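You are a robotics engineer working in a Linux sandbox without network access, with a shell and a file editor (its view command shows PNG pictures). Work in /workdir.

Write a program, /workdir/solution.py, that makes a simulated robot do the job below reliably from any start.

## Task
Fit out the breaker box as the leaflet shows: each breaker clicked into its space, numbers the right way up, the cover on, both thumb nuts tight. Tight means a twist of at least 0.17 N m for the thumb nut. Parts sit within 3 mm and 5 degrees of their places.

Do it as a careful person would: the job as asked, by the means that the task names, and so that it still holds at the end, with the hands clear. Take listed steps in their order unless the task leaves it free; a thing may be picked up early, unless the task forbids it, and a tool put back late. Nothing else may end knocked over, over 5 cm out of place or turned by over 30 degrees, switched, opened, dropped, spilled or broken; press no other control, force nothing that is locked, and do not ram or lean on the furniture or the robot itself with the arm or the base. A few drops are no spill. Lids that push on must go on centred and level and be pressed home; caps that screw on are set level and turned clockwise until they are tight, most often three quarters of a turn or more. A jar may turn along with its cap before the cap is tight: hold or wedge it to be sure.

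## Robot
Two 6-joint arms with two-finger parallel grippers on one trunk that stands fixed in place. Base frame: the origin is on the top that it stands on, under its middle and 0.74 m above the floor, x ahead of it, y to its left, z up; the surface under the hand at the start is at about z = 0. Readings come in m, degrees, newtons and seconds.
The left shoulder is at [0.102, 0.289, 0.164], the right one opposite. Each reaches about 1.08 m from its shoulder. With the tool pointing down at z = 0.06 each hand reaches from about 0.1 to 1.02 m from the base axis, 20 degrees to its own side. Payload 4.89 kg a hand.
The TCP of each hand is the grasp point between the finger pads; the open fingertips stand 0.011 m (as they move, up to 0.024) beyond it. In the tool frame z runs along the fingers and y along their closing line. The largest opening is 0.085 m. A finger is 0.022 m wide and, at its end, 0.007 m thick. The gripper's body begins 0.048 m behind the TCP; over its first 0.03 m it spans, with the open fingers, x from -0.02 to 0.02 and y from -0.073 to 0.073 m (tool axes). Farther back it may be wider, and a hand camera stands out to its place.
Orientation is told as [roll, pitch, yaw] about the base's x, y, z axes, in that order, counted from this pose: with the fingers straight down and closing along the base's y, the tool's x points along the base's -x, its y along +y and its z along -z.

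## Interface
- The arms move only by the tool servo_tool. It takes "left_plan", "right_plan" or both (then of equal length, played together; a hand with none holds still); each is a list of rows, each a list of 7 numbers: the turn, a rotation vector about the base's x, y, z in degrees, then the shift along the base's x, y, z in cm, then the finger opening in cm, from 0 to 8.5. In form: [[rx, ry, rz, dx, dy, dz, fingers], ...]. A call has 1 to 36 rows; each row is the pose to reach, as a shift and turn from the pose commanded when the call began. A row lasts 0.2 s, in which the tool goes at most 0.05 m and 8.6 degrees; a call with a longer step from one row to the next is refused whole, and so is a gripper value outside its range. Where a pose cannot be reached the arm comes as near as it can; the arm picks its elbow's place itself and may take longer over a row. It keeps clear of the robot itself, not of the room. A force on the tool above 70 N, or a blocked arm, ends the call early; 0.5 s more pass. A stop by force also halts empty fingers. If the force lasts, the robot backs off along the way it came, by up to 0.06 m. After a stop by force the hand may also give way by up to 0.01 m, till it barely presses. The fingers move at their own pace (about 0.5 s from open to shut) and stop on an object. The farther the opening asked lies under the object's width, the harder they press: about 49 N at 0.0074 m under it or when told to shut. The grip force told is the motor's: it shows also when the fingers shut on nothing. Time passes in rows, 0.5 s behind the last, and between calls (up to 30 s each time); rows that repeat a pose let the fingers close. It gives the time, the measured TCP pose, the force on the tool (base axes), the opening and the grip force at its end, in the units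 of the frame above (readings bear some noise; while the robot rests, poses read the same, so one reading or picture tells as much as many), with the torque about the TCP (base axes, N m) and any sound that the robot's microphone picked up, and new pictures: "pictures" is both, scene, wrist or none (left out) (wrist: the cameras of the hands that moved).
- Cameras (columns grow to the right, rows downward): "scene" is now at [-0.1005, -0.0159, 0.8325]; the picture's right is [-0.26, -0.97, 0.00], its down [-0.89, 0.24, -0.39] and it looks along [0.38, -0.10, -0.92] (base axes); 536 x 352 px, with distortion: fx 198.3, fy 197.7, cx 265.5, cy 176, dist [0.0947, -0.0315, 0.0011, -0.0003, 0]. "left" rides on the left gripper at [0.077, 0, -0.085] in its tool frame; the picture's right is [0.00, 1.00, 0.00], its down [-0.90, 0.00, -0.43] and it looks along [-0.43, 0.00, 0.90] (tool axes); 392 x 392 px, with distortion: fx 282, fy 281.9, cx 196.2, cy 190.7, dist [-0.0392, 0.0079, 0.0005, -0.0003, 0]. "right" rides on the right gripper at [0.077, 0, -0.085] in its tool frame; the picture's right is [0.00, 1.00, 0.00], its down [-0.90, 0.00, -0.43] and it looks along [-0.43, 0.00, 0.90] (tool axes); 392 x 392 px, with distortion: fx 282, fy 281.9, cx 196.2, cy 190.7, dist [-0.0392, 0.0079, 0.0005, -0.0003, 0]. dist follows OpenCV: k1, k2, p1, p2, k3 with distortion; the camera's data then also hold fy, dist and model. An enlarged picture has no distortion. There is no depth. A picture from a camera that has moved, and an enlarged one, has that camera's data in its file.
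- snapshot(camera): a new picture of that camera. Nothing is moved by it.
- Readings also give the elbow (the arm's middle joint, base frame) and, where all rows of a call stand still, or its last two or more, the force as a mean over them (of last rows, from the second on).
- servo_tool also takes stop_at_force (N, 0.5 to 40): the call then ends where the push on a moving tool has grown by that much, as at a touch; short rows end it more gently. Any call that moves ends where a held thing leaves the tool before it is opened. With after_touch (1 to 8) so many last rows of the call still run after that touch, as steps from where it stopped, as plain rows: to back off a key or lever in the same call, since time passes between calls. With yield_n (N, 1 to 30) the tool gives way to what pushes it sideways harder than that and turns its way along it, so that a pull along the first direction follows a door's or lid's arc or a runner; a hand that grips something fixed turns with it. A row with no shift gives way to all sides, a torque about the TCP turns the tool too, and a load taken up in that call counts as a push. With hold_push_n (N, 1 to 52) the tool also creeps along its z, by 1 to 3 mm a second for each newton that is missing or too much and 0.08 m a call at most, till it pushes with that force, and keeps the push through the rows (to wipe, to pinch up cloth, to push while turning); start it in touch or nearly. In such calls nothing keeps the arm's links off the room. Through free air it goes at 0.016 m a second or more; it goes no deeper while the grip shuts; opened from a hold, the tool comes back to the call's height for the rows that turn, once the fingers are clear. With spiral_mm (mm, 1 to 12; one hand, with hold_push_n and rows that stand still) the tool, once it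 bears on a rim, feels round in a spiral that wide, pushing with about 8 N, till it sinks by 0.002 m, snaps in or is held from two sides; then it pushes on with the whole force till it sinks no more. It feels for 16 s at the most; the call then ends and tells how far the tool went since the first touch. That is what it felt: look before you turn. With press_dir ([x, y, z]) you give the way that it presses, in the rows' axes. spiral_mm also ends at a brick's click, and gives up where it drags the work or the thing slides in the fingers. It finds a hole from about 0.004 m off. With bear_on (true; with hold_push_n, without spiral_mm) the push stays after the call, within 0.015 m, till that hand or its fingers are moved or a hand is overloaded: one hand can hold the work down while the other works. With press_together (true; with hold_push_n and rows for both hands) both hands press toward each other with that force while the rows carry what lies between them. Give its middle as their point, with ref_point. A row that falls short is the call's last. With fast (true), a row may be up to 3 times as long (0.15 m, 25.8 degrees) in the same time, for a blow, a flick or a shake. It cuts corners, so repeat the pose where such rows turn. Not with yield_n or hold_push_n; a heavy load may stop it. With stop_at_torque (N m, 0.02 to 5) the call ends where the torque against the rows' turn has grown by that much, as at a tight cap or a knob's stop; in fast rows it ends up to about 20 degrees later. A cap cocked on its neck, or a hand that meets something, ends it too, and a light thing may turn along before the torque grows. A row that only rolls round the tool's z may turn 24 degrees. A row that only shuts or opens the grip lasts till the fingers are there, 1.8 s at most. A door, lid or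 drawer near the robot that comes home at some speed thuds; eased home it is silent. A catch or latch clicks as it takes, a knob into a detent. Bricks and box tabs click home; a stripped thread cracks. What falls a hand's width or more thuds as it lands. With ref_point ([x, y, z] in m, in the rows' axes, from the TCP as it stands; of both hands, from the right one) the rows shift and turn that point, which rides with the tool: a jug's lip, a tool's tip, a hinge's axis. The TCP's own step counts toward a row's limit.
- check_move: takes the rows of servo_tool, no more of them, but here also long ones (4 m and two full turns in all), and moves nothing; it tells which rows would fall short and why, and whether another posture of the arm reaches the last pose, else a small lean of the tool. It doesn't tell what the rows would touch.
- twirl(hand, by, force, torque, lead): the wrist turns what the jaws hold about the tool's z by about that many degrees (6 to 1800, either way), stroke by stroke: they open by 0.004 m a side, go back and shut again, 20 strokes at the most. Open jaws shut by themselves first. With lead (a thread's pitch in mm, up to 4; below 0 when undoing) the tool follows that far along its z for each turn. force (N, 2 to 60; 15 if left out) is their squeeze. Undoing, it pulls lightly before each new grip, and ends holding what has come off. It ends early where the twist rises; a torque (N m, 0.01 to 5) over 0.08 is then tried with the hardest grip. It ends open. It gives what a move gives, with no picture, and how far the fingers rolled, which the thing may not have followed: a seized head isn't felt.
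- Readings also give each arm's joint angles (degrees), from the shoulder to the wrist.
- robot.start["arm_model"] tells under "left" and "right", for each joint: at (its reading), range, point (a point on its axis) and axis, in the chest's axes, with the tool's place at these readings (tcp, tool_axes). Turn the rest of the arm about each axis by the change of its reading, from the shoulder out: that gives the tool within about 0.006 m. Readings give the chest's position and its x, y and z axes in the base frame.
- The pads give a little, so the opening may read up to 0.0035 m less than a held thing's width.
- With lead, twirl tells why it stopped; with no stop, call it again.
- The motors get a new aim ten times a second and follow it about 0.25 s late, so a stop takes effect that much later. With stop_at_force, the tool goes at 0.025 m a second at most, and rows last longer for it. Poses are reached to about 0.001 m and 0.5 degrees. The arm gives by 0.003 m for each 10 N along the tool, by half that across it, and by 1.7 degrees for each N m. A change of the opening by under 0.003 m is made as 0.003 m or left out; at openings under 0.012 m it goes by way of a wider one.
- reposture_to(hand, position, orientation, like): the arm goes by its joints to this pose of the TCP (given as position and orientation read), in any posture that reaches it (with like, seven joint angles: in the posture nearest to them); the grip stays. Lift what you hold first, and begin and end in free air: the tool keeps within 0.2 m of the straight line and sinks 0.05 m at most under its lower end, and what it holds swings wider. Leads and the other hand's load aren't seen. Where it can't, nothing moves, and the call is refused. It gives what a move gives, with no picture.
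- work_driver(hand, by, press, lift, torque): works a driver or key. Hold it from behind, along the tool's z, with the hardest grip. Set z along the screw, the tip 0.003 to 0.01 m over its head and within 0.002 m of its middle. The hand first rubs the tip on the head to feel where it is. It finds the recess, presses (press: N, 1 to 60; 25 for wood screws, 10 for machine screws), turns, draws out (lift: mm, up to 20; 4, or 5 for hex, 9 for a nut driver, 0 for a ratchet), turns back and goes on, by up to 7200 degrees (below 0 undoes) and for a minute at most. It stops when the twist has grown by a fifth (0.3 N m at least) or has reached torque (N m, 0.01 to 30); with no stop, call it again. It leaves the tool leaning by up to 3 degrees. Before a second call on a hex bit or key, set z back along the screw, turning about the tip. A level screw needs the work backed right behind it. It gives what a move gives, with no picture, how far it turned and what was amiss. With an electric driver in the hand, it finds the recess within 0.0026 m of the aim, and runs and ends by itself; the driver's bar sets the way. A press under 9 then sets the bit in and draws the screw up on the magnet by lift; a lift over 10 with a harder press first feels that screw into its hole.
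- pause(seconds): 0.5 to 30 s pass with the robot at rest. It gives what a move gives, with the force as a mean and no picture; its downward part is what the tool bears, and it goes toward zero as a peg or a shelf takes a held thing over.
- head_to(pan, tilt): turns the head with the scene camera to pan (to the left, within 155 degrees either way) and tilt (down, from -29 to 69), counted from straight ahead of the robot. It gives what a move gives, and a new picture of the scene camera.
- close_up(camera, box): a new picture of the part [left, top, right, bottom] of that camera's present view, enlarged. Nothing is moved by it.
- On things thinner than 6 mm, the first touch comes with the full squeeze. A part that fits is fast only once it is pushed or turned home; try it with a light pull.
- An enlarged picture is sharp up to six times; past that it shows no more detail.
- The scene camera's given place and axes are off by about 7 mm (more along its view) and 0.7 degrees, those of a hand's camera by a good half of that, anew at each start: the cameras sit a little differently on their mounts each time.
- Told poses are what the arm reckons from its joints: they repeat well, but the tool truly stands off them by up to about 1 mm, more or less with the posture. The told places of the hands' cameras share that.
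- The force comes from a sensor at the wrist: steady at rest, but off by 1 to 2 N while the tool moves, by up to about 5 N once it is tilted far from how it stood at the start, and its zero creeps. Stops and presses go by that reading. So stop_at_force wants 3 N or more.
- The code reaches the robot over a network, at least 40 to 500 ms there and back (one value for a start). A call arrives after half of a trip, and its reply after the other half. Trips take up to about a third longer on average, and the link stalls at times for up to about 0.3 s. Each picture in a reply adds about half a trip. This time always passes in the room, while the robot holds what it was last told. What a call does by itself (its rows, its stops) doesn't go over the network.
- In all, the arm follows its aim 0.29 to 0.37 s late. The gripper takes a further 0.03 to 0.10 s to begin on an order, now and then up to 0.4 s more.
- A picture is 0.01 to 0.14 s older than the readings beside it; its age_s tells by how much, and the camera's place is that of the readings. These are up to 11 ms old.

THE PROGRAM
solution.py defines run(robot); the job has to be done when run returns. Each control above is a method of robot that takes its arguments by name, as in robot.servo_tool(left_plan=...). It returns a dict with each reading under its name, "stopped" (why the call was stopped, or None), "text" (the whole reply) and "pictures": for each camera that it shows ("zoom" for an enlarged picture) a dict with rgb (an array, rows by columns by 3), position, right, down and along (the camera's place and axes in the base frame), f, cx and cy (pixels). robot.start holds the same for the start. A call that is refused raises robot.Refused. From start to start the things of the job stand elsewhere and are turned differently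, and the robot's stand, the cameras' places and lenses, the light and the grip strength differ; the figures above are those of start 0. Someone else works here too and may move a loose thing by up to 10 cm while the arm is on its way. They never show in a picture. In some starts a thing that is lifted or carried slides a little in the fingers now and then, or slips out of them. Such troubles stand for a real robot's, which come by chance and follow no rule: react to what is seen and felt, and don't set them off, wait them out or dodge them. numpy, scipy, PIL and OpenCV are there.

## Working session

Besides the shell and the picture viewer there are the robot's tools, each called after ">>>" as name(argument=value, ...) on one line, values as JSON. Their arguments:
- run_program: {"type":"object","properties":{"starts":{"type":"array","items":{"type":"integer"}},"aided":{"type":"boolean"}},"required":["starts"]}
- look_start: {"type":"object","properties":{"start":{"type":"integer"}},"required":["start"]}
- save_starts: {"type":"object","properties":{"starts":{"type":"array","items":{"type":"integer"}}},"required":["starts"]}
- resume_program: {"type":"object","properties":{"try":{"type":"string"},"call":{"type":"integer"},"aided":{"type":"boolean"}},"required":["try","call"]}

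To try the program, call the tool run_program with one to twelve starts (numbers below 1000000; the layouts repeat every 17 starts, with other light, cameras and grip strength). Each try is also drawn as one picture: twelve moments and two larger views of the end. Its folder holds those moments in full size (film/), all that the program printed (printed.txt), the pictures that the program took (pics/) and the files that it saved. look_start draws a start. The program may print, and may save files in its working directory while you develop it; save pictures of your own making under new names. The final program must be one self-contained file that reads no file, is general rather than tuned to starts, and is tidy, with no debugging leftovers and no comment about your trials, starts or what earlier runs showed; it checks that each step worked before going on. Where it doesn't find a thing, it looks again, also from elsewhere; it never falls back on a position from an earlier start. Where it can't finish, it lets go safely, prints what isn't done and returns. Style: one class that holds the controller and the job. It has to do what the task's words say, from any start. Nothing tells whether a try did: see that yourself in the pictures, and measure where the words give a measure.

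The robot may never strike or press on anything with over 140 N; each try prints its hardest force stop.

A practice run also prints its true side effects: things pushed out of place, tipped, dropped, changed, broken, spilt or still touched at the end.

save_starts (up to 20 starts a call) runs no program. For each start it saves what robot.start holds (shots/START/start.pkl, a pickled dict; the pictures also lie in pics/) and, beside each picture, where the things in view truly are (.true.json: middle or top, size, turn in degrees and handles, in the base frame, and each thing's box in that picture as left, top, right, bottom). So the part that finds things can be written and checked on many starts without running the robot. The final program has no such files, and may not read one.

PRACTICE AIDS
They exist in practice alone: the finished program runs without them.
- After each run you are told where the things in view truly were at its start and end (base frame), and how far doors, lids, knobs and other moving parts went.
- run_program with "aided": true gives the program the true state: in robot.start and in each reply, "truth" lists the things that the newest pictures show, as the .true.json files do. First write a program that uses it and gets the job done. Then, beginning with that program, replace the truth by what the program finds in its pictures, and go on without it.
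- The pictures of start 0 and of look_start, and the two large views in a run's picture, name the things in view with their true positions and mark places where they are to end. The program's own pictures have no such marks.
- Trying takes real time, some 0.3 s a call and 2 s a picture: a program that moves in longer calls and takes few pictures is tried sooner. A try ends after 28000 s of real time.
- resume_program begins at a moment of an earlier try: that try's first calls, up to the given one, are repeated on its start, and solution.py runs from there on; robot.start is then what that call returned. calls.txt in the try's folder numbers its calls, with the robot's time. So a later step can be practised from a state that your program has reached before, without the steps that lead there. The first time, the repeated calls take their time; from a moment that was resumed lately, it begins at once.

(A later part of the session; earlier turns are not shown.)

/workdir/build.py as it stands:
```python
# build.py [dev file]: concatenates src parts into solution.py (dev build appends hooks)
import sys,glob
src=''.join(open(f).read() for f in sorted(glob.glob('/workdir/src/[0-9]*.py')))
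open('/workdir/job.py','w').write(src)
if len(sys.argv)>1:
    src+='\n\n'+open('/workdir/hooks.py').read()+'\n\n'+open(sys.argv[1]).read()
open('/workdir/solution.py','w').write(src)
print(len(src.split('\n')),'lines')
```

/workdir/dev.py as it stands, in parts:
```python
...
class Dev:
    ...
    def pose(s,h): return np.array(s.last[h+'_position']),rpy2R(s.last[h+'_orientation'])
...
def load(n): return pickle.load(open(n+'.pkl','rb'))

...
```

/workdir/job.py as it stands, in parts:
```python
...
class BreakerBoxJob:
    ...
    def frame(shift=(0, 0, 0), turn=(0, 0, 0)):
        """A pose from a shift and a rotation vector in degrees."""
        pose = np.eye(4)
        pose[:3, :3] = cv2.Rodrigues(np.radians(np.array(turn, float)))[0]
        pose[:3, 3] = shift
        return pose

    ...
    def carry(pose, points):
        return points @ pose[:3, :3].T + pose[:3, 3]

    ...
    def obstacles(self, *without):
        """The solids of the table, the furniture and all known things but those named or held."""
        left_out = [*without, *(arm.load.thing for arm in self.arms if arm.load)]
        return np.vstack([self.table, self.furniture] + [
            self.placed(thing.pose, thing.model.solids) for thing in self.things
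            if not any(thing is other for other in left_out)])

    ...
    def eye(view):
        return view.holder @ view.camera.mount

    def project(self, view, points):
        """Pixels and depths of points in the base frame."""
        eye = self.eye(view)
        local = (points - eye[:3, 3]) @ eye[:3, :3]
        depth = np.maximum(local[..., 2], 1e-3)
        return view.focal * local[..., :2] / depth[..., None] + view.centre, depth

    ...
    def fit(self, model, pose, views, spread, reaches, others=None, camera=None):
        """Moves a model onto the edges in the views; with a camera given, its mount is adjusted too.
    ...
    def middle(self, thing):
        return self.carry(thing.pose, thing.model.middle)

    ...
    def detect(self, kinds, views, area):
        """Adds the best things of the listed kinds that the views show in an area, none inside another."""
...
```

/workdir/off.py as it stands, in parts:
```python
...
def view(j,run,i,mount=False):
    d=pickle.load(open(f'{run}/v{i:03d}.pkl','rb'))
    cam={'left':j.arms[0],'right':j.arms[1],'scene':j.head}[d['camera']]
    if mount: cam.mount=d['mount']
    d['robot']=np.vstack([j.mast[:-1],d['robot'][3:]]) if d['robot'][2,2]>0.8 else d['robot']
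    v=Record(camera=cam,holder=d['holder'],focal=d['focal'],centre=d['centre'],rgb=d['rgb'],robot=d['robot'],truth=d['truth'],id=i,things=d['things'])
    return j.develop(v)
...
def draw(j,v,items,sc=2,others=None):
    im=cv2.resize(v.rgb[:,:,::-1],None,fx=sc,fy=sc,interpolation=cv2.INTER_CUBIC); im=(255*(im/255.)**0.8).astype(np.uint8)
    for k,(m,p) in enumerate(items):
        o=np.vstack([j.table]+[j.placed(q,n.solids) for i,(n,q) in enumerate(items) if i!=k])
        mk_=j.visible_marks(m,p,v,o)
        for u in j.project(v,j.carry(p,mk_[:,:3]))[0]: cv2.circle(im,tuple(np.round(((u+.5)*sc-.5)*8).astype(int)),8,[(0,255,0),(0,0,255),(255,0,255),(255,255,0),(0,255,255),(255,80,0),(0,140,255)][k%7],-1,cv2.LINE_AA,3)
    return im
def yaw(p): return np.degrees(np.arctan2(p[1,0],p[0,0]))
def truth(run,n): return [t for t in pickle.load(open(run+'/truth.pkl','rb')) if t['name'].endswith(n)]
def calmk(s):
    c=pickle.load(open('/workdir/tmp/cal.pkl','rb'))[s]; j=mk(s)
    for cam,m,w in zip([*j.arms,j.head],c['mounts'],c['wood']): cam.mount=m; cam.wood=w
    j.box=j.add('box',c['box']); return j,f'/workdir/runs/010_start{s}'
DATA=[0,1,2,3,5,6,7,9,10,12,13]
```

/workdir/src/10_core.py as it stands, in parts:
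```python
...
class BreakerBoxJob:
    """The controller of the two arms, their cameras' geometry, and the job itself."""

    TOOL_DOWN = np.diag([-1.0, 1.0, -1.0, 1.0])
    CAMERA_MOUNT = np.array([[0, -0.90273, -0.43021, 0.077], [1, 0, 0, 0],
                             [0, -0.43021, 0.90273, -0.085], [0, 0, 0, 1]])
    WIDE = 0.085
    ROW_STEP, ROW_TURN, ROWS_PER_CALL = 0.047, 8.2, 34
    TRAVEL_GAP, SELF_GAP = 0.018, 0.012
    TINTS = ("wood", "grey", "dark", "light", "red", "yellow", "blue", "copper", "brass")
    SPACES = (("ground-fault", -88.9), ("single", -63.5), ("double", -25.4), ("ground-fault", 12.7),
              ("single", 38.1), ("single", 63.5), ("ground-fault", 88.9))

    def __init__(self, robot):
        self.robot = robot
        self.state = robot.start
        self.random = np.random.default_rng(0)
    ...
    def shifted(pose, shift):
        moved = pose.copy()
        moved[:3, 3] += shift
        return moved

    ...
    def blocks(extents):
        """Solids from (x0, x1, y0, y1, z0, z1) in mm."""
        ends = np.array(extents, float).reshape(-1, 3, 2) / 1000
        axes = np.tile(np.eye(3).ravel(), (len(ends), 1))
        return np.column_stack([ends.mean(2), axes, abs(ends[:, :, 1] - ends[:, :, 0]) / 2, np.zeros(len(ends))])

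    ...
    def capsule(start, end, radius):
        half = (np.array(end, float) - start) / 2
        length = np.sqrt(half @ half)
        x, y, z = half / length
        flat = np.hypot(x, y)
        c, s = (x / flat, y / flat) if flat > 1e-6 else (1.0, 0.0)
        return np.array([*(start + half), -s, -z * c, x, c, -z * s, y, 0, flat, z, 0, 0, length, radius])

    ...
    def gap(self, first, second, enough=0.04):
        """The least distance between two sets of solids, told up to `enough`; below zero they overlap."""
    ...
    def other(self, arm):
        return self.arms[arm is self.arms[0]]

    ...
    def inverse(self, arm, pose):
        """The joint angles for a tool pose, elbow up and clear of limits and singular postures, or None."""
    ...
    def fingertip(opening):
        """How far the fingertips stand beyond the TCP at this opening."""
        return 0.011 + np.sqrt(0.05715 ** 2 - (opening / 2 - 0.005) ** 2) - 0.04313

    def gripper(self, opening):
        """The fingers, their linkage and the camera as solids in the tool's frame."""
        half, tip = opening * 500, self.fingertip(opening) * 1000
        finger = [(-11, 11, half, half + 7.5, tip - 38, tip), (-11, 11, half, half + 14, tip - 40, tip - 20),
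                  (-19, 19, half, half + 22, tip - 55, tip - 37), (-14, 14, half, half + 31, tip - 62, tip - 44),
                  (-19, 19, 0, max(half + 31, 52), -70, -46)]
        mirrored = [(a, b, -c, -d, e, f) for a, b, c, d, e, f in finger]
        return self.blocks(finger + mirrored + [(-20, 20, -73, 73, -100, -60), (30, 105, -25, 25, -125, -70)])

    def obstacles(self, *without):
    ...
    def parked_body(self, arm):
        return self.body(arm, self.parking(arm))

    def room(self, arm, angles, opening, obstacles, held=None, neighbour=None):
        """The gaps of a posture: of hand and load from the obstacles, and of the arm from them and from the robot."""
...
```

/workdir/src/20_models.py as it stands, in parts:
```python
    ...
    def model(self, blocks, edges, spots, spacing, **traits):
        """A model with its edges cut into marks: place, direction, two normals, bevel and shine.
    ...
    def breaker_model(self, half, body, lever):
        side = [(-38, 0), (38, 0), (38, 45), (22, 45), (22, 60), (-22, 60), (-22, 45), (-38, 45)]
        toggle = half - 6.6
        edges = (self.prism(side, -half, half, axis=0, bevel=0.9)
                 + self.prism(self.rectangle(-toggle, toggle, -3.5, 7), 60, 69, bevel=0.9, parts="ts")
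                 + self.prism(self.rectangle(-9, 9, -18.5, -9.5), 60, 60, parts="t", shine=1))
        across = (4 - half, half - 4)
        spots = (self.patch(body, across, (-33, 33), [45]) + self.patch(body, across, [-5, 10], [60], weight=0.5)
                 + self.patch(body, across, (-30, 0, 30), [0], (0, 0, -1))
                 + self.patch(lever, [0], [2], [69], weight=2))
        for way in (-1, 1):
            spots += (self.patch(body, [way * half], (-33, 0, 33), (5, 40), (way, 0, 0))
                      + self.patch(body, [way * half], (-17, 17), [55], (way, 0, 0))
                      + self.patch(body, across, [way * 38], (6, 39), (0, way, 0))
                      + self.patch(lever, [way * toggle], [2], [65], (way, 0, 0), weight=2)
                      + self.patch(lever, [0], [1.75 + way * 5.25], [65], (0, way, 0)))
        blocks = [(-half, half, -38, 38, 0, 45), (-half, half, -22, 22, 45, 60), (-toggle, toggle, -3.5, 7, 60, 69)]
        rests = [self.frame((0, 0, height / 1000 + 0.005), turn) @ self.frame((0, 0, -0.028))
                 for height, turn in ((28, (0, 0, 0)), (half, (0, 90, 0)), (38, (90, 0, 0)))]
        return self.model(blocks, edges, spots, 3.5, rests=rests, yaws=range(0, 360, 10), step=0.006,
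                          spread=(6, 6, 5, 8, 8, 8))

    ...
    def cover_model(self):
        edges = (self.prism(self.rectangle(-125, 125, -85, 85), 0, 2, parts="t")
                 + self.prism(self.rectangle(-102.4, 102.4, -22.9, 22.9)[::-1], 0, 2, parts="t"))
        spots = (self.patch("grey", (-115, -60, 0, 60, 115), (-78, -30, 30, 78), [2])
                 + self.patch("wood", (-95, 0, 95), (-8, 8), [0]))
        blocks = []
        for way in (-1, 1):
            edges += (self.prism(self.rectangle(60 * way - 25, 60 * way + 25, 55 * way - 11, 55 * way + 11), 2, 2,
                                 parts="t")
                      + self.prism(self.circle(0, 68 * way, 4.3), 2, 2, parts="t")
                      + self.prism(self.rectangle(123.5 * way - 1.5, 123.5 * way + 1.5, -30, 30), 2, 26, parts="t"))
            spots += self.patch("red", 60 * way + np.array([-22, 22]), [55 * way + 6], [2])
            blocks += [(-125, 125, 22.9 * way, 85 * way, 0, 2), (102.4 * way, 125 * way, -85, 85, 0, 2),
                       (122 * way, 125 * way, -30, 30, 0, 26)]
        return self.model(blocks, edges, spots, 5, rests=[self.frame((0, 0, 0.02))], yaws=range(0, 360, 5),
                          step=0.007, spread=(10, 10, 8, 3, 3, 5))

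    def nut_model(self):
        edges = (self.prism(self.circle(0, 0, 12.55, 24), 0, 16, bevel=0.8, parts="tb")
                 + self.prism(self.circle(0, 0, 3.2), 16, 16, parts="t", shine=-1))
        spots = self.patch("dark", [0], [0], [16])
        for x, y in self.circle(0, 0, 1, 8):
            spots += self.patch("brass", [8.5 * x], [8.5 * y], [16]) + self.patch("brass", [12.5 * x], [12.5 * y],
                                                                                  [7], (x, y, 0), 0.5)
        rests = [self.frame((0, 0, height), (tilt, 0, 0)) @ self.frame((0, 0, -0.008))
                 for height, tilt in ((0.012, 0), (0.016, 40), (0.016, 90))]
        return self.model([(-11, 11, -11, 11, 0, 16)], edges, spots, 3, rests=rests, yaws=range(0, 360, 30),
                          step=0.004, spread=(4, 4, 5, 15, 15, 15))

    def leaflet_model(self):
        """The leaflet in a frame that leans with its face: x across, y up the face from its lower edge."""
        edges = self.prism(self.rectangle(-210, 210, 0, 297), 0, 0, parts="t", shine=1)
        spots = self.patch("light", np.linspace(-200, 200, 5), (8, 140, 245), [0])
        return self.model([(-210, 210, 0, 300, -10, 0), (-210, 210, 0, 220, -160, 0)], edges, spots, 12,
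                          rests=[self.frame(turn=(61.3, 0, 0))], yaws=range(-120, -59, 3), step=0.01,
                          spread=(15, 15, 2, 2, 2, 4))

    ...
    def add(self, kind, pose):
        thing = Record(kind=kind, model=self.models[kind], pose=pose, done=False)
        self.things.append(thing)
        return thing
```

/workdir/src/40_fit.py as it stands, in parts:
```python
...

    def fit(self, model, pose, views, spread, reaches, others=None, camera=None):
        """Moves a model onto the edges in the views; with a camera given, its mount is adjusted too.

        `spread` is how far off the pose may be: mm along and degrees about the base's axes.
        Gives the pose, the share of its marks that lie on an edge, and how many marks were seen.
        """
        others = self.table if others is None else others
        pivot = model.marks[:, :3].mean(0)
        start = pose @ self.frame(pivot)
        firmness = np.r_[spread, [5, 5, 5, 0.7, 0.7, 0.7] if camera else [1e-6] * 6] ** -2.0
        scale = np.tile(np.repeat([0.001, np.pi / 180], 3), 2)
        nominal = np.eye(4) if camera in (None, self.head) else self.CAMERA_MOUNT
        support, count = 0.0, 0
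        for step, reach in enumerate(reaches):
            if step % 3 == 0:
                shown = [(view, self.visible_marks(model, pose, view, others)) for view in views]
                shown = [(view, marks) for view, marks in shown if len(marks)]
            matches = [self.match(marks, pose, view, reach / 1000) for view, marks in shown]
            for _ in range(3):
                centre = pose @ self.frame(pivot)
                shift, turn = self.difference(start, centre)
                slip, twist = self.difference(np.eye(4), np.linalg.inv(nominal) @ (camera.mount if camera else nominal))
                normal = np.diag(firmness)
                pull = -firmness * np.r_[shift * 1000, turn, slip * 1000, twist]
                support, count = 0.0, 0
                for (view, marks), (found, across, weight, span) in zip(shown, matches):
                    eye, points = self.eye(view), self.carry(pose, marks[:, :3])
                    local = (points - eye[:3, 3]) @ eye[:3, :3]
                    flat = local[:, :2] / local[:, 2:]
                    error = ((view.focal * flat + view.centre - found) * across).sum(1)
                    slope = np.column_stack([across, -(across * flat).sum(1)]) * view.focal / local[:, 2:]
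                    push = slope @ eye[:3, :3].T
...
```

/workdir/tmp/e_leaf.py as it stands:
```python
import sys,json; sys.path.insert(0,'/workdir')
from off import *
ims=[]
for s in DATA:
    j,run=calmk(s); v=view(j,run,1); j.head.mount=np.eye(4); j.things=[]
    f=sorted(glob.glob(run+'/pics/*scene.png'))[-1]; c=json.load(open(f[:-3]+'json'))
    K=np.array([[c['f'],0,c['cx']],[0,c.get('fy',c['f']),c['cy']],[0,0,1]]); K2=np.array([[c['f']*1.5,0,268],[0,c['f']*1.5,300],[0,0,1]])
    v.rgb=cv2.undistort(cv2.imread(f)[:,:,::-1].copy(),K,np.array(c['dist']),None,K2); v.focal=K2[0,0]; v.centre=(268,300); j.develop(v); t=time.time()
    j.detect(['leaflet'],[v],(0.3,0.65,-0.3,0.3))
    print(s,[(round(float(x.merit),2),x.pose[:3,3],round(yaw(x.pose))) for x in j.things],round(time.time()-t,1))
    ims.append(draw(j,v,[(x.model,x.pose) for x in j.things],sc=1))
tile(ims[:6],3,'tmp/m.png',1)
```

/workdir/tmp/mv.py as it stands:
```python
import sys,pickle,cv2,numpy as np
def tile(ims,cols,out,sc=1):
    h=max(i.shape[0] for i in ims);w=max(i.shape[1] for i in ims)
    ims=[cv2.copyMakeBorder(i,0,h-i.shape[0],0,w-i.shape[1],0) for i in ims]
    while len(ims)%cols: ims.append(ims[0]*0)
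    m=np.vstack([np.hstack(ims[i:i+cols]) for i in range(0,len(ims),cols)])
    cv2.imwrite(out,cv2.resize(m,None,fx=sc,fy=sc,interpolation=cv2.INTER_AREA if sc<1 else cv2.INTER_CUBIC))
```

View /workdir/tmp/m.png

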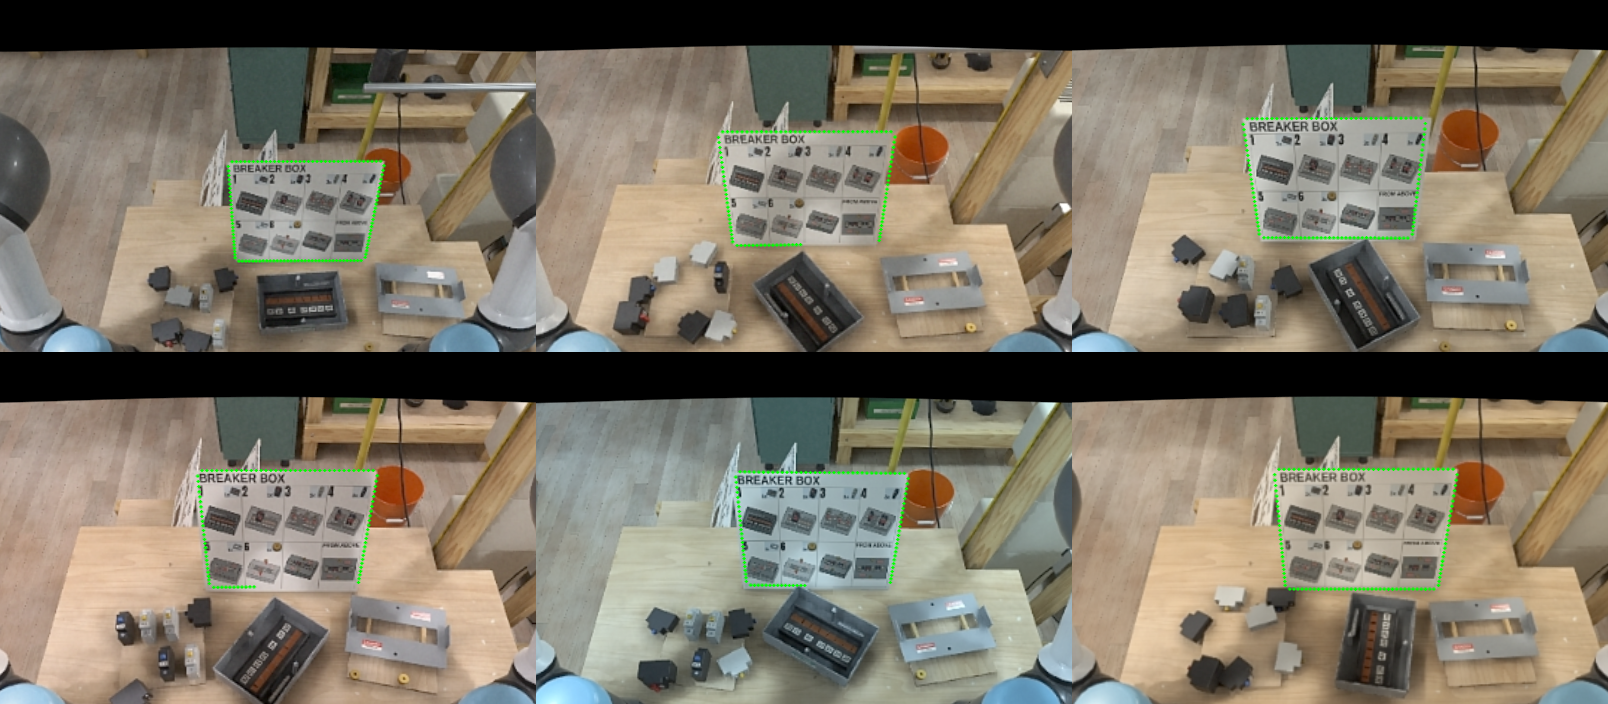

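```bash
cd /workdir && sed -i 's/edges = self.prism(self.rectangle(-210, 210, 0, 297), 0, 0, parts="t", shine=1)/edges = self.prism(self.rectangle(-210, 210, 0, 297), 0, 0, parts="t")/; s/rests=\[self.frame(turn=(61.3, 0, 0))\]/rests=[self.frame((0, 0, 0.005), (61.3, 0, 0))]/; s/spread=(15, 15, 2, 2, 2, 4)/spread=(15, 15, 0.1, 0.1, 0.1, 4)/' src/20_models.py && python build.py && python tmp/e_leaf.py && cat > tmp/e_close.py <<'E'
import sys; sys.path.insert(0,'/workdir')
from off import *
ims=[]; D={}
for s in DATA:
    j,run=calmk(s); V=[view(j,run,i) for i in (2,20,21,22)]; t=time.time()
    j.detect(['leaflet'],[view(j,run,1)],(0.3,0.6,-0.3,0.3))
    j.detect(['double']+['single','ground-fault']*3,V,(0.05,0.52,0.0,0.52)); T=truth(run,' breaker'); o=f'{s} t{time.time()-t:.0f}'
    for b in j.things[2:]:
        c=j.middle(b); e=[np.linalg.norm(c-x['centre']) for x in T]; k=np.argmin(e); o+=' | %s %.2f e%.1f'%(b.kind[0],b.merit,e[k]*1000); b.tr=T[k]
    print(o)
    for ids in ((23,24),(25,26),(27,28)):
        W=[view(j,run,i) for i in ids]
        b=min(j.things[2:],key=lambda b:sum(np.linalg.norm(j.project(w,j.middle(b))[0]-[196,170]) for w in W))
        R=[j.fit(b.model,b.pose@j.frame(turn=(0,0,f)),W,(3,3,3,4,4,4),(3,2,2,1.5,1.5,1.2),j.obstacles(b)) for f in (0,180)]
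        print('      ',b.kind,'tilt',b.tr['tilt'],' '.join('sup %.2f n %d dyaw %.0f e %.1f;'%(r[1],r[2],(yaw(r[0])-b.tr['yaw']+180)%360-180,np.linalg.norm(j.carry(r[0],b.model.middle)-b.tr['centre'])*1000) for r in R))
    j.detect(['cover'],[view(j,run,3)],(0.05,0.5,-0.6,-0.1)); b=j.things[-1]; W=[view(j,run,i) for i in (4,5)]; tr=truth(run,'cover')[0]
    b.pose,sup,n=j.fit(b.model,b.pose,W,b.model.spread,(7,5,4,3,2,1.5),j.obstacles(b)); print('       cover %.2f'%sup,n,(j.carry(b.pose,np.array([0,0,.013]))-tr['centre'])*1000,np.degrees(b.pose[:2,2]),round(yaw(b.pose)-tr['yaw'],1))
    for tr,ids in zip(truth(run,'nut'),((6,7),(8,9))):
        W=[view(j,run,i) for i in ids]; n0=len(j.things); x,y,_=tr['centre']; j.detect(['nut'],W,(x-.03,x+.03,y-.03,y+.03))
        if len(j.things)==n0: print('       no nut'); continue
        b=j.things[-1]; print('       nut %.2f'%b.merit,(j.middle(b)-tr['centre'])*1000,np.degrees(b.pose[:2,2]))
        if s<4:
            u=(j.project(W[0],j.middle(b))[0]*4).astype(int); ims.append(draw(j,W[0],[(b.model,b.pose)],sc=4)[u[1]-120:u[1]+120,u[0]-120:u[0]+120])
    D[s]=[(t.kind,t.pose) for t in j.things]
pickle.dump(D,open('tmp/things.pkl','wb'))
tile(ims,4,'tmp/m.png',1)
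E
python tmp/e_close.py
```

```text
827 lines
0 [(1.93, array([ 0.414, -0.103,  0.005]), -89)] 0.9
1 [(1.62, array([ 0.444, -0.006,  0.005]), -90)] 0.8
2 [(1.57, array([0.459, 0.007, 0.005]), -87)] 0.8
3 [(1.82, array([ 0.458, -0.035,  0.005]), -90)] 0.7
5 [(1.61, array([ 0.511, -0.045,  0.005]), -91)] 0.7
6 [(1.81, array([ 0.467, -0.058,  0.005]), -90)] 0.9
7 [(1.8, array([0.448, 0.02 , 0.005]), -90)] 0.9
9 [(1.84, array([ 0.448, -0.07 ,  0.005]), -91)] 0.8
10 [(1.67, array([ 0.469, -0.054,  0.005]), -90)] 0.8
12 [(1.65, array([ 0.456, -0.062,  0.005]), -89)] 0.9
13 [(1.7, array([ 0.464, -0.052,  0.005]), -89)] 0.8
0 t21 | s 1.81 e0.8 | g 1.76 e1.1 | g 1.69 e0.5 | s 1.58 e0.9 | d 1.56 e0.5 | g 1.51 e1.1 | s 1.50 e0.7
       double tilt 90 sup 0.89 n 324 dyaw 19 e 0.4; sup 0.92 n 325 dyaw -165 e 0.5;
       single tilt 93 sup 0.84 n 214 dyaw -178 e 0.6; sup 0.89 n 213 dyaw 1 e 0.6;
       ground-fault tilt 90 sup 0.77 n 347 dyaw 149 e 0.4; sup 0.83 n 356 dyaw -31 e 0.4;
       cover 1.00 604 [ 0.17  -0.663  0.283] [ 0.07  -0.106] -0.2
       nut 1.88 [ 0.986  0.136 -0.035] [-2.737 -0.091]
       nut 1.68 [ 1.149 -0.862 -1.598] [-10.998  14.707]
1 t17 | g 1.76 e1.2 | d 1.67 e1.5 | g 1.67 e1.3 | s 1.66 e1.7 | s 1.65 e1.3 | g 1.60 e0.8 | s 1.56 e1.8
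       double tilt 88 sup 0.74 n 328 dyaw 160 e 0.6; sup 0.81 n 322 dyaw -24 e 0.8;
       single tilt 0 sup 0.80 n 247 dyaw -0 e 2.0; sup 0.69 n 249 dyaw 180 e 2.5;
       ground-fault tilt 90 sup 0.95 n 236 dyaw 73 e 0.8; sup 0.95 n 236 dyaw -101 e 0.8;
       cover 0.93 730 [-0.645 -0.885  0.432] [-0.261  0.029] -0.3
       nut 1.82 [-0.167  1.003 -1.833] [-3.631 -5.598]
       nut 1.71 [-1.175 -0.89  -1.86 ] [18.011  2.855]
2 t19 | s 1.69 e0.3 | d 1.64 e0.3 | s 1.64 e1.1 | g 1.56 e0.3 | g 1.51 e0.2 | s 1.46 e0.3 | g 1.32 e0.7
       double tilt 90 sup 0.93 n 257 dyaw 145 e 0.3; sup 0.96 n 254 dyaw -43 e 0.3;
       single tilt 83 sup 0.90 n 221 dyaw -176 e 0.7; sup 0.87 n 224 dyaw 5 e 0.6;
       ground-fault tilt 90 sup 0.93 n 234 dyaw -108 e 0.5; sup 0.95 n 236 dyaw 65 e 0.5;
       cover 0.96 768 [-0.438 -0.101  0.645] [-0.174 -0.039] -0.3
       nut 1.90 [-0.711  0.659  0.178] [-1.648 -3.078]
       nut 1.85 [-0.852  0.154  0.588] [7.681 1.058]
3 t19 | s 1.75 e0.4 | s 1.73 e0.4 | g 1.71 e0.4 | s 1.68 e0.5 | d 1.67 e0.6 | g 1.66 e0.7 | g 1.53 e0.7
       double tilt 97 sup 0.77 n 268 dyaw -178 e 0.6; sup 0.84 n 277 dyaw 4 e 0.6;
       single tilt 90 sup 0.79 n 239 dyaw -12 e 0.4; sup 0.87 n 241 dyaw 171 e 0.4;
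       ground-fault tilt 0 sup 0.88 n 297 dyaw 1 e 0.6; sup 0.79 n 297 dyaw -179 e 0.6;
       cover 0.97 726 [ 0.263 -0.218  0.638] [-0.111 -0.043] 0.2
       nut 1.75 [ 0.805 -0.18  -0.107] [-2.95   2.065]
       nut 1.79 [ 0.079 -0.694  0.168] [4.175 6.375]
5 t23 | s 1.61 e0.6 | g 1.59 e1.4 | s 1.58 e0.9 | g 1.57 e2.0 | g 1.57 e1.4 | d 1.52 e1.5 | s 1.29 e1.8
       double tilt 90 sup 0.77 n 341 dyaw 109 e 0.6; sup 0.85 n 343 dyaw -44 e 0.5;
       single tilt 90 sup 0.89 n 229 dyaw -157 e 1.0; sup 0.92 n 229 dyaw 19 e 1.0;
       ground-fault tilt 0 sup 0.89 n 296 dyaw -1 e 1.2; sup 0.79 n 296 dyaw 179 e 1.3;
       cover 0.98 754 [ 0.532 -0.266 -0.31 ] [-0.115  0.315] 0.4
       nut 1.73 [ 0.498 -0.379 -1.575] [-0.756  3.887]
       nut 1.83 [ 1.457 -0.11   0.094] [-4.878  2.447]
6 t17 | g 1.76 e0.7 | d 1.74 e0.6 | g 1.66 e1.6 | s 1.65 e0.6 | g 1.64 e1.0 | s 1.59 e0.4 | s 1.47 e1.8
       double tilt 90 sup 0.88 n 291 dyaw 14 e 0.3; sup 0.90 n 291 dyaw -168 e 0.3;
       single tilt 88 sup 0.84 n 220 dyaw -135 e 0.8; sup 0.91 n 232 dyaw 43 e 0.7;
       ground-fault tilt 90 sup 0.86 n 205 dyaw 4 e 0.5; sup 0.92 n 208 dyaw 180 e 0.4;
       cover 0.96 733 [0.027 0.496 0.264] [-0.302  0.006] 0.6
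       nut 1.88 [-0.803 -0.409 -0.062] [-0.067 -1.444]
       nut 1.85 [-0.653 -0.47  -1.388] [ 1.433 -3.609]
7 t18 | s 1.73 e0.6 | s 1.66 e0.9 | g 1.64 e0.9 | g 1.62 e0.6 | d 1.61 e0.9 | g 1.53 e0.8 | s 1.40 e0.9
       double tilt 94 sup 0.90 n 290 dyaw -178 e 1.3; sup 0.94 n 288 dyaw 2 e 1.3;
       single tilt 90 sup 0.83 n 256 dyaw -132 e 0.7; sup 0.88 n 256 dyaw 49 e 0.7;
       ground-fault tilt 0 sup 0.69 n 272 dyaw -180 e 1.1; sup 0.79 n 273 dyaw 0 e 1.0;
       cover 0.95 657 [ 0.076 -0.336 -0.427] [-0.121  0.207] 0.2
       nut 1.89 [ 0.37  -0.521 -0.253] [-2.25  -1.964]
       nut 1.72 [0.017 0.367 0.135] [ 3.269 -0.845]
9 t17 | s 1.75 e2.2 | d 1.66 e2.8 | g 1.60 e2.1 | g 1.60 e2.2 | s 1.58 e1.8 | g 1.57 e2.4 | s 1.32 e2.1
       double tilt 90 sup 0.87 n 266 dyaw -18 e 0.8; sup 0.87 n 266 dyaw -170 e 0.9;
       single tilt 99 sup 0.85 n 228 dyaw -174 e 0.9; sup 0.88 n 228 dyaw 6 e 0.9;
       ground-fault tilt 0 sup 0.81 n 377 dyaw -180 e 1.3; sup 0.87 n 378 dyaw 0 e 1.1;
       cover 0.95 750 [0.543 0.195 0.748] [0.096 0.07 ] 0.6
       nut 1.77 [0.072 0.415 0.264] [ 0.319 -4.456]
       nut 1.85 [-0.26  -0.089 -0.628] [-2.845 -3.115]
10 t17 | s 1.74 e1.4 | g 1.69 e1.4 | g 1.67 e0.7 | s 1.66 e1.4 | s 1.65 e1.5 | d 1.61 e1.2 | g 1.35 e0.9
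       double tilt 90 sup 0.87 n 300 dyaw -80 e 0.7; sup 0.91 n 299 dyaw 81 e 0.7;
       single tilt 90 sup 0.91 n 230 dyaw -83 e 0.4; sup 0.93 n 231 dyaw 98 e 0.3;
       ground-fault tilt 90 sup 0.90 n 254 dyaw -134 e 0.9; sup 0.91 n 253 dyaw 47 e 0.9;
       cover 0.97 754 [-0.245  0.397  0.21 ] [0.038 0.053] 0.0
       nut 1.92 [ 0.539 -0.449  0.124] [-3.456  0.044]
       nut 1.81 [ 0.25  -0.263 -0.252] [ 2.116 -2.073]
12 t19 | s 1.77 e0.6 | g 1.66 e1.2 | d 1.65 e0.8 | g 1.65 e1.7 | g 1.61 e1.3 | s 1.56 e1.7 | s 1.29 e0.6
       double tilt 97 sup 0.86 n 303 dyaw -176 e 0.7; sup 0.91 n 301 dyaw 5 e 0.7;
       single tilt 90 sup 0.83 n 281 dyaw 90 e 0.6; sup 0.88 n 291 dyaw -88 e 0.6;
       ground-fault tilt 0 sup 0.87 n 376 dyaw 0 e 0.8; sup 0.77 n 374 dyaw -180 e 1.0;
       cover 0.98 734 [-0.517  0.2    0.411] [-0.191  0.014] 1.0
       nut 1.87 [ 0.724  0.761 -0.879] [-2.544 -2.538]
       nut 1.70 [ 0.626  0.064 -1.319] [-3.735 -1.097]
13 t19 | s 1.75 e1.3 | g 1.75 e0.9 | d 1.75 e0.6 | s 1.74 e1.0 | g 1.67 e1.1 | s 1.61 e0.9 | g 1.55 e0.9
       double tilt 97 sup 0.78 n 355 dyaw 176 e 1.2; sup 0.84 n 362 dyaw -0 e 1.2;
       single tilt 0 sup 0.84 n 331 dyaw -0 e 0.6; sup 0.71 n 327 dyaw -180 e 0.7;
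       ground-fault tilt 85 sup 0.87 n 244 dyaw 179 e 0.4; sup 0.94 n 244 dyaw -1 e 0.4;
       cover 0.96 761 [ 0.031 -0.502  0.405] [-0.072  0.275] -0.1
       nut 1.81 [-0.181 -0.721 -0.916] [-5.326  1.38 ]
       nut 1.77 [-0.345  0.311 -0.218] [-1.345 -4.544]
```

View /workdir/tmp/m.png

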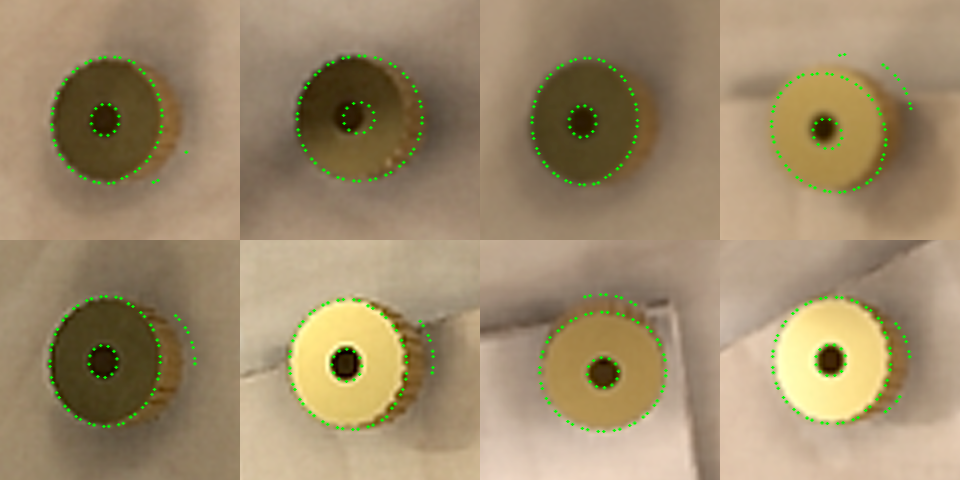

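```bash
cd /workdir && python - <<'E'
p='src/10_core.py'; s=open(p).read()
s=s.replace('''        return self.blocks(finger + mirrored + [(-20, 20, -73, 73, -100, -60), (30, 105, -25, 25, -125, -70)])
''','''        solids = self.blocks(finger + mirrored + [(-20, 20, -73, 73, -100, -60), (30, 105, -25, 25, -125, -70)])
        solids[-2:, 15] = 0.006
        return solids
''')
s=s.replace("TRAVEL_GAP, SELF_GAP = 0.018, 0.012","TRAVEL_GAP, SELF_GAP, HOVER = 0.018, 0.012, 0.06")
open(p,'w').write(s)
p='src/40_fit.py'; s=open(p).read()
s=s.replace("def fit(self, model, pose, views, spread, reaches, others=None, camera=None):","def fit(self, model, pose, views, spread, reaches, others=None, camera=None, axes=np.eye(3)):")
s=s.replace("mm along and degrees about the base's axes.\n        Gives","mm along and degrees about the given axes.\n        Gives")
s=s.replace('''        pivot = model.marks[:, :3].mean(0)
        start = pose @ self.frame(pivot)
        firmness = np.r_[spread, [5, 5, 5, 0.7, 0.7, 0.7] if camera else [1e-6] * 6] ** -2.0
''','''        pivot = model.marks[:, :3].mean(0)
        start = pose @ self.frame(pivot)
        basis = np.eye(12)
        basis[:3, :3] = basis[3:6, 3:6] = axes
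        firmness = basis * np.r_[spread, [5, 5, 5, 0.7, 0.7, 0.7] if camera else [1e-6] * 6] ** -2.0 @ basis.T
''')
s=s.replace('''                normal = np.diag(firmness)
                pull = -firmness * np.r_''','''                normal = firmness.copy()
                pull = -firmness @ np.r_''')
open(p,'w').write(s)
p='src/20_models.py'; s=open(p).read()
s=s.replace('''                 for height, tilt in ((0.012, 0), (0.016, 40), (0.016, 90))]''','''                 for height, tilt in ((0.012, 0), (0.016, 30), (0.016, 55), (0.016, 90))]''')
s=s.replace("step=0.004, spread=(4, 4, 5, 15, 15, 15))","step=0.004, spread=(4, 4, 5, 1.2, 1.2, 5))")
open(p,'w').write(s)
E
cat > src/60_grasp.py <<'E'

    # ------------------------------------------------------------------ planning grasps

    def grasp(self, tip, lean, spin, width, cost, home=False):
        """A way to hold a thing: the tool's pose in its frame, from the place of the fingertips (mm).

        The tool comes from above, spun about its own axis and then leant by a rotation vector.
        With a `home` grasp the thing can be put into its place.
        """
        pose = (self.frame(np.array(tip) / 1000, lean) @ self.frame(turn=(0, 0, spin)) @ self.TOOL_DOWN
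                @ self.frame((0, 0, -self.fingertip(width / 1000))))
        return Record(pose=pose, width=width / 1000, cost=cost, home=home)

    def breaker_grasps(self, half):
        """By the ends of the nose or of the body, or by the sides; never on the toggle."""
        grasps = []
        for spin, lean in itertools.product((0, 180), np.arange(-180, 180, 7.5)):
            sine, cosine = np.sin(np.radians(lean)), np.cos(np.radians(lean))
            depth = np.sign(lean) * max(5 - half + 11 * abs(cosine), -9)
            if abs(lean) <= 120:
                grasps += [self.grasp((depth, 0, 47 + 11 * abs(sine)), (0, lean, 0), spin, 44,
                                      0.6 * abs(sine), lean == 0),
                           self.grasp((depth, 0, 27 - 7 * cosine), (0, lean, 0), spin, 76, 0.1)]
            grasps.append(self.grasp((0, 0, 26), (lean, 0, 0), spin + 90, 2 * half, 0.4))
        return grasps

    def cover_grasps(self):
        return [self.grasp((x, 0, 2.8), (0, 0, 0), spin, 3, 0, True) for x in (-123.5, 123.5) for spin in (90, 270)]

    def nut_grasps(self):
        grasps = []
        for spin, lean in itertools.product(range(0, 360, 15), (0, 25, -25, 45, -45)):
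            axis = lean * self.frame(turn=(0, 0, spin))[:3, 1]
            tip = self.carry(self.frame((0, 0, 8), axis), np.array([0, 0, -3.5]))
            grasps.append(self.grasp(tip, axis, spin, 25, abs(lean) / 45, lean == 0))
        return grasps

    def access(self, arm, tool, width, obstacles):
        """How the open hand gets to a tool pose along its z and away upward; None if it can't."""
        if tool[2, 2] > -0.35:
            return None
        poses = [tool @ self.frame((0, 0, -back)) for back in (0, 0.02, self.HOVER)]
        postures = [self.inverse(arm, pose) for pose in poses + [self.shifted(tool, (0, 0, self.HOVER))]]
        if any(angles is None for angles in postures) or np.ptp(postures, axis=0).max() > 1:
            return None
        neighbour = self.parked_body(self.other(arm))
        for spare in (0.016, 0.008):
            opening, least = min(self.WIDE, width + spare), 0.008
            for angles, span in zip(postures + postures[:1], (opening, opening, opening, width, width)):
                hand, own = self.room(arm, angles, span, obstacles, neighbour=neighbour)
                least = min(least, hand if own > self.SELF_GAP else -1)
                if least < 0.002:
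                    break
            else:
                ease = min(least, (opening - width) / 2)
                return Record(opening=opening, hover=postures[2], above=postures[3], cost=0.6 - 75 * ease)
        return None

    def holds(self, arm, thing, pose, home=False):
        """The grasps by which an arm can take a thing at a pose, best first, each with its access."""
        obstacles, now, choices = self.obstacles(thing), self.angles(arm), []
        for grasp in thing.model.grasps:
            tool = pose @ grasp.pose
            way = self.access(arm, tool, grasp.width, obstacles) if grasp.home or not home else None
            if way:
                effort = 0.03 * np.linalg.norm(way.hover - now) + 0.5 * (1 + tool[2, 2])
                choices.append((grasp.cost + way.cost + effort, grasp, way))
        return [choice[1:] for choice in sorted(choices, key=lambda choice: choice[0])]

    def direct(self, arm, thing, pose, places):
        """A grasp that takes a thing from a pose to one of its places, with that place; or None."""
        obstacles = self.obstacles(thing)
        for place in places:
            for grasp, _ in self.holds(arm, thing, pose, home=True):
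                if self.access(arm, place @ grasp.pose, grasp.width, obstacles):
                    return grasp, place
        return None

    def free_spots(self, thing):
        """Points on the bare table, nearest first, where a thing can be set down for a while."""
        solids = np.vstack([self.obstacles(thing)[1:], self.mast, *(self.parked_body(arm)[:1] for arm in self.arms),
                            *self.uneven])
        spots, size = [], np.linalg.norm(thing.model.solids[0, 12:14])
        for x, y in itertools.product(np.arange(*self.surface[:2], 0.02), np.arange(*self.surface[2:], 0.02)):
            space = self.gap(self.capsule((x, y, 0), (x, y, 0.1), size)[None], solids, 0.06)
            if space > 0.012:
                spots.append((np.linalg.norm(self.middle(thing)[:2] - (x, y)) - 3 * space, x, y))
        chosen = []
        for _, x, y in sorted(spots):
            if all(np.hypot(x - other[0], y - other[1]) > 0.05 for other in chosen):
                chosen.append((x, y, 0))
        return chosen[:4]

    def set_down_plan(self, arm, thing, pose, rest, spots, goal=lambda pose: True):
        """A grasp and a pose, resting in the given way on a free spot, that an arm can bring a thing to."""
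        obstacles = self.obstacles(thing)
        choices = []
        for rank, (grasp, way) in enumerate(self.holds(arm, thing, pose)):
            for (order, spot), yaw in itertools.product(enumerate(spots), range(0, 360, 30)):
                place = self.frame(spot, (0, 0, yaw)) @ rest
                tool = place @ grasp.pose
                angles = self.inverse(arm, tool) if tool[2, 2] < -0.35 else None
                if angles is not None:
                    cost = grasp.cost + way.cost + 1 + (tool[2, 2] + (pose @ grasp.pose)[2, 2]) / 2
                    choices.append((cost + 0.05 * order + 0.08 * np.linalg.norm(angles - way.hover), grasp, place))
        for _, grasp, place in sorted(choices, key=lambda choice: choice[0])[:600]:
            way = self.access(arm, place @ grasp.pose, grasp.width, obstacles)
            if way and way.cost < 0.35 and goal(place):
                return grasp, place
        return None

    def resting(self, thing):
        """The thing at the origin, lying level on the face that it now lies on."""
        turn = thing.pose[:3, :3]
        axis = abs(turn[2]).argmax()
        level = np.eye(4)
        level[:3, :3] = Rotation.align_vectors([0, 0, 1], np.eye(3)[axis] * np.sign(turn[2, axis]))[0].as_matrix()
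        level[:3, 3] = -level[:3, :3] @ thing.model.middle
        level[2, 3] -= self.lowest(thing.model, level)
        return level

    def lowest(self, model, pose):
        return self.carry(pose, model.marks[:, :3])[:, 2].min()
E
python - <<'E'
p='/workdir/src/20_models.py'; s=open(p).read()
s=s.replace("spread=(6, 6, 5, 8, 8, 8))","spread=(6, 6, 5, 8, 8, 8), grasps=self.breaker_grasps(half))")
s=s.replace("step=0.007, spread=(10, 10, 8, 3, 3, 5))","step=0.007, spread=(10, 10, 8, 3, 3, 5), grasps=self.cover_grasps())")
s=s.replace("spread=(4, 4, 5, 1.2, 1.2, 5))","spread=(4, 4, 5, 1.2, 1.2, 5), grasps=self.nut_grasps())")
open(p,'w').write(s)
E
python build.py
cat > tmp/e_plan.py <<'E'
import sys; sys.path.insert(0,'/workdir')
from off import *
D=pickle.load(open('tmp/things.pkl','rb'))
def lean(g,p): return round(np.degrees(np.arccos(-(p@g.pose)[2,2])))
for s in map(int,sys.argv[1:]) if len(sys.argv)>1 else DATA:
    j,run=calmk(s); j.things=[]
    for k,p in D[s]: j.add(k,p)
    box=j.things[0]; lf=j.things[1]; L,R=j.arms
    B=[t for t in j.things if t.kind in('double','single','ground-fault')]
    P=np.vstack([j.carry(t.pose,t.model.marks[:,:3]) for t in B])*1000
    j.uneven=[j.blocks([(P[:,0].min()-10,P[:,0].max()+10,P[:,1].min()-10,P[:,1].max()+10,0,9)])]
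    j.surface=(0.1,lf.pose[0,3]+0.15,-0.44,0.45)
    print('start',s)
    for kind,x in sorted(j.SPACES,key=lambda a:('double','ground-fault','single').index(a[0])):
        place=box.pose@j.frame((x/1000,0,0.011)); t0=time.time(); ok=None
        C=[t for t in B if t.kind==kind and not t.done]
        for t in C:
            r=j.direct(L,t,t.pose,[place])
            if r: ok=t; o='direct'; break
        if not ok:
          for a in (L,R):
            for t in C:
                r=j.set_down_plan(a,t,t.pose,np.eye(4),j.free_spots(t),lambda p:j.direct(L,t,p,[place]))
                if r: ok=t; o=f'stand {a.name} w{r[0].width*1000:.0f} lean {lean(r[0],t.pose)}->{lean(r[0],r[1])} at {r[1][:2,3]}'; break
            if ok: break
        if not ok:
          for a in (L,R):
            for t in C:
                r=j.set_down_plan(a,t,t.pose,j.resting(t),j.free_spots(t))
                if r: ok=t; o=f'SHIFT {a.name} w{r[0].width*1000:.0f} lean {lean(r[0],t.pose)} at {r[1][:2,3]}'; break
            if ok: break
        if not ok: ok=C[0]; o='BLOCKED '+str(j.middle(ok))+str(len(j.free_spots(ok)))
        print('   ',kind,o,'t%.1f'%(time.time()-t0)); ok.pose=place; ok.done=True
    c=[t for t in j.things if t.kind=='cover'][0]; place=box.pose@j.frame((0,0,0.055))
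    print('    cover',[a.name for a in j.arms if j.direct(a,c,c.pose,[place])],[a.name for a in j.arms if j.direct(a,c,c.pose,[place@j.frame(turn=(0,0,180))])]); c.pose=place
    for n in [t for t in j.things if t.kind=='nut']:
        print('    nut',j.middle(n),[(a.name,len(j.holds(a,n,n.pose,True)),len(j.holds(a,n,n.pose))) for a in j.arms])
E
python tmp/e_plan.py
```

```text
954 lines
start 0
    double BLOCKED [0.156 0.287 0.034]4 t1.0
    ground-fault direct t0.0
    ground-fault direct t0.0
    ground-fault stand left w44 lean 53->38 at [0.5  0.26] t0.5
    single SHIFT left w76 lean 9 at [0.483 0.25 ] t12.9
    single stand left w76 lean 58->38 at [0.5  0.34] t0.4
    single SHIFT left w76 lean 7 at [0.53  0.237] t2.5
    cover ['left', 'right'] ['left', 'right']
    nut [ 0.123 -0.283  0.008] [('left', 7, 7), ('right', 0, 0)]
    nut [ 0.014 -0.299  0.006] [('left', 0, 0), ('right', 0, 0)]
start 1
    double stand right w44 lean 44->45 at [0.58 0.38] t0.5
    ground-fault stand left w76 lean 54->38 at [0.58 0.32] t0.4
    ground-fault stand left w76 lean 37->52 at [0.58 0.38] t0.3
    ground-fault stand left w76 lean 38->52 at [0.58 0.32] t0.3
    single SHIFT left w44 lean 0 at [0.58 0.32] t20.7
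    single stand left w76 lean 35->45 at [0.58 0.44] t0.6
    single SHIFT left w76 lean 28 at [0.615 0.32 ] t0.9
    cover ['left', 'right'] ['left', 'right']
    nut [ 0.022 -0.203  0.006] [('left', 0, 0), ('right', 0, 0)]
    nut [ 0.199 -0.425  0.015] [('left', 11, 15), ('right', 4, 13)]
start 2
    double SHIFT left w76 lean 15 at [0.07  0.183] t0.8
    ground-fault direct t0.0
    ground-fault SHIFT left w44 lean 1 at [0.58 0.32] t15.1
    ground-fault stand left w76 lean 22->68 at [0.58 0.32] t0.4
    single SHIFT left w76 lean 7 at [0.1   0.146] t7.8
    single SHIFT left w76 lean 8 at [0.083 0.17 ] t3.4
    single SHIFT left w76 lean 7 at [0.597 0.37 ] t2.8
    cover ['left', 'right'] ['left', 'right']
    nut [ 0.149 -0.248  0.008] [('left', 19, 19), ('right', 0, 0)]
    nut [ 0.197 -0.41   0.018] [('left', 0, 20), ('right', 0, 20)]
start 3
    double stand left w44 lean 44->52 at [0.34 0.44] t0.3
    ground-fault direct t0.0
    ground-fault SHIFT left w44 lean 1 at [0.54 0.3 ] t32.8
    ground-fault direct t0.0
    single SHIFT left w44 lean 0 at [0.34 0.44] t41.8
    single SHIFT left w44 lean 0 at [0.54 0.26] t24.0
    single SHIFT left w76 lean 2 at [0.557 0.23 ] t9.1
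    cover ['left', 'right'] ['left', 'right']
    nut [ 0.212 -0.225  0.017] [('left', 22, 66), ('right', 22, 50)]
    nut [ 0.199 -0.343  0.017] [('left', 18, 47), ('right', 0, 23)]
start 5
    double SHIFT left w76 lean 15 at [0.53  0.323] t0.8
    ground-fault direct t0.0
    ground-fault direct t0.0
    ground-fault stand left w76 lean 30->60 at [0.5  0.26] t0.5
    single SHIFT left w76 lean 1 at [0.483 0.29 ] t26.1
    single direct t0.0
    single SHIFT left w76 lean 9 at [0.53  0.363] t0.9
    cover ['left', 'right'] ['left', 'right']
    nut [ 0.197 -0.31   0.015] [('left', 19, 49), ('right', 0, 17)]
    nut [ 0.091 -0.221  0.008] [('left', 23, 23), ('right', 0, 0)]
start 6
    double SHIFT right w76 lean 30 at [0.546 0.34 ] t1.1
    ground-fault stand left w76 lean 24->68 at [0.58 0.3 ] t1.0
    ground-fault SHIFT left w76 lean 4 at [0.563 0.29 ] t2.2
    ground-fault SHIFT left w76 lean 30 at [0.546 0.26 ] t0.9
    single SHIFT left w76 lean 24 at [0.58  0.355] t24.2
    single stand left w76 lean 37->52 at [0.58 0.26] t0.4
    single SHIFT left w76 lean 9 at [0.55  0.383] t7.9
    cover ['left', 'right'] ['left', 'right']
    nut [ 0.041 -0.299  0.008] [('left', 0, 0), ('right', 0, 0)]
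    nut [ 0.105 -0.271  0.007] [('left', 2, 2), ('right', 0, 0)]
start 7
    double SHIFT left w76 lean 27 at [0.53  0.383] t0.6
    ground-fault direct t0.0
    ground-fault direct t0.0
    ground-fault stand left w76 lean 22->60 at [0.1  0.18] t0.3
    single SHIFT left w76 lean 0 at [0.47  0.303] t16.4
    single stand left w44 lean 61->30 at [0.1 0.2] t0.4
    single SHIFT left w76 lean 1 at [0.483 0.41 ] t6.3
    cover ['left', 'right'] ['left', 'right']
    nut [ 0.159 -0.257  0.008] [('left', 19, 19), ('right', 0, 0)]
    nut [ 0.097 -0.281  0.008] [('left', 6, 6), ('right', 0, 0)]
start 9
    double SHIFT left w76 lean 16 at [0.07  0.217] t0.8
    ground-fault direct t0.0
    ground-fault direct t0.0
    ground-fault direct t0.0
    single SHIFT left w44 lean 1 at [0.1 0.2] t29.0
    single stand left w76 lean 62->38 at [0.58 0.26] t0.4
    single SHIFT left w76 lean 0 at [0.58  0.415] t9.4
    cover ['left', 'right'] ['left', 'right']
    nut [ 0.186 -0.293  0.017] [('left', 19, 64), ('right', 0, 29)]
    nut [ 0.076 -0.291  0.007] [('left', 0, 0), ('right', 0, 0)]
start 10
    double SHIFT left w76 lean 15 at [0.597 0.29 ] t0.7
    ground-fault stand left w76 lean 53->38 at [0.56 0.26] t0.6
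    ground-fault SHIFT left w76 lean 0 at [0.1   0.146] t2.0
    ground-fault stand right w44 lean 44->45 at [0.56 0.26] t0.6
    single SHIFT left w44 lean 0 at [0.1 0.2] t25.3
    single SHIFT left w76 lean 1 at [0.543 0.23 ] t7.4
    single SHIFT left w76 lean 6 at [0.577 0.37 ] t0.8
    cover ['left', 'right'] ['left', 'right']
    nut [ 0.115 -0.248  0.008] [('left', 19, 19), ('right', 0, 0)]
    nut [ 0.051 -0.274  0.008] [('left', 6, 6), ('right', 0, 0)]
start 12
    double stand left w44 lean 44->52 at [0.5 0.3] t0.2
    ground-fault direct t0.0
    ground-fault SHIFT left w44 lean 0 at [0.5  0.26] t42.4
    ground-fault direct t0.0
    single SHIFT left w76 lean 1 at [0.466 0.26 ] t30.9
    single SHIFT left w44 lean 2 at [0.5  0.26] t29.6
    single SHIFT left w76 lean 13 at [0.47  0.397] t10.1
    cover ['left', 'right'] ['right']
    nut [ 0.151 -0.23   0.007] [('left', 23, 23), ('right', 0, 0)]
    nut [ 0.045 -0.231  0.007] [('left', 6, 6), ('right', 0, 0)]
start 13
    double stand left w76 lean 59->38 at [0.58 0.4 ] t0.3
    ground-fault direct t0.0
    ground-fault direct t0.0
    ground-fault stand left w76 lean 34->52 at [0.58 0.28] t0.5
    single SHIFT left w44 lean 0 at [0.58 0.26] t44.9
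    single direct t0.0
    single SHIFT left w76 lean 11 at [0.597 0.35 ] t8.8
    cover ['left', 'right'] ['left', 'right']
    nut [ 0.123 -0.222  0.007] [('left', 6, 6), ('right', 0, 0)]
    nut [ 0.221 -0.232  0.017] [('left', 23, 82), ('right', 21, 61)]
```

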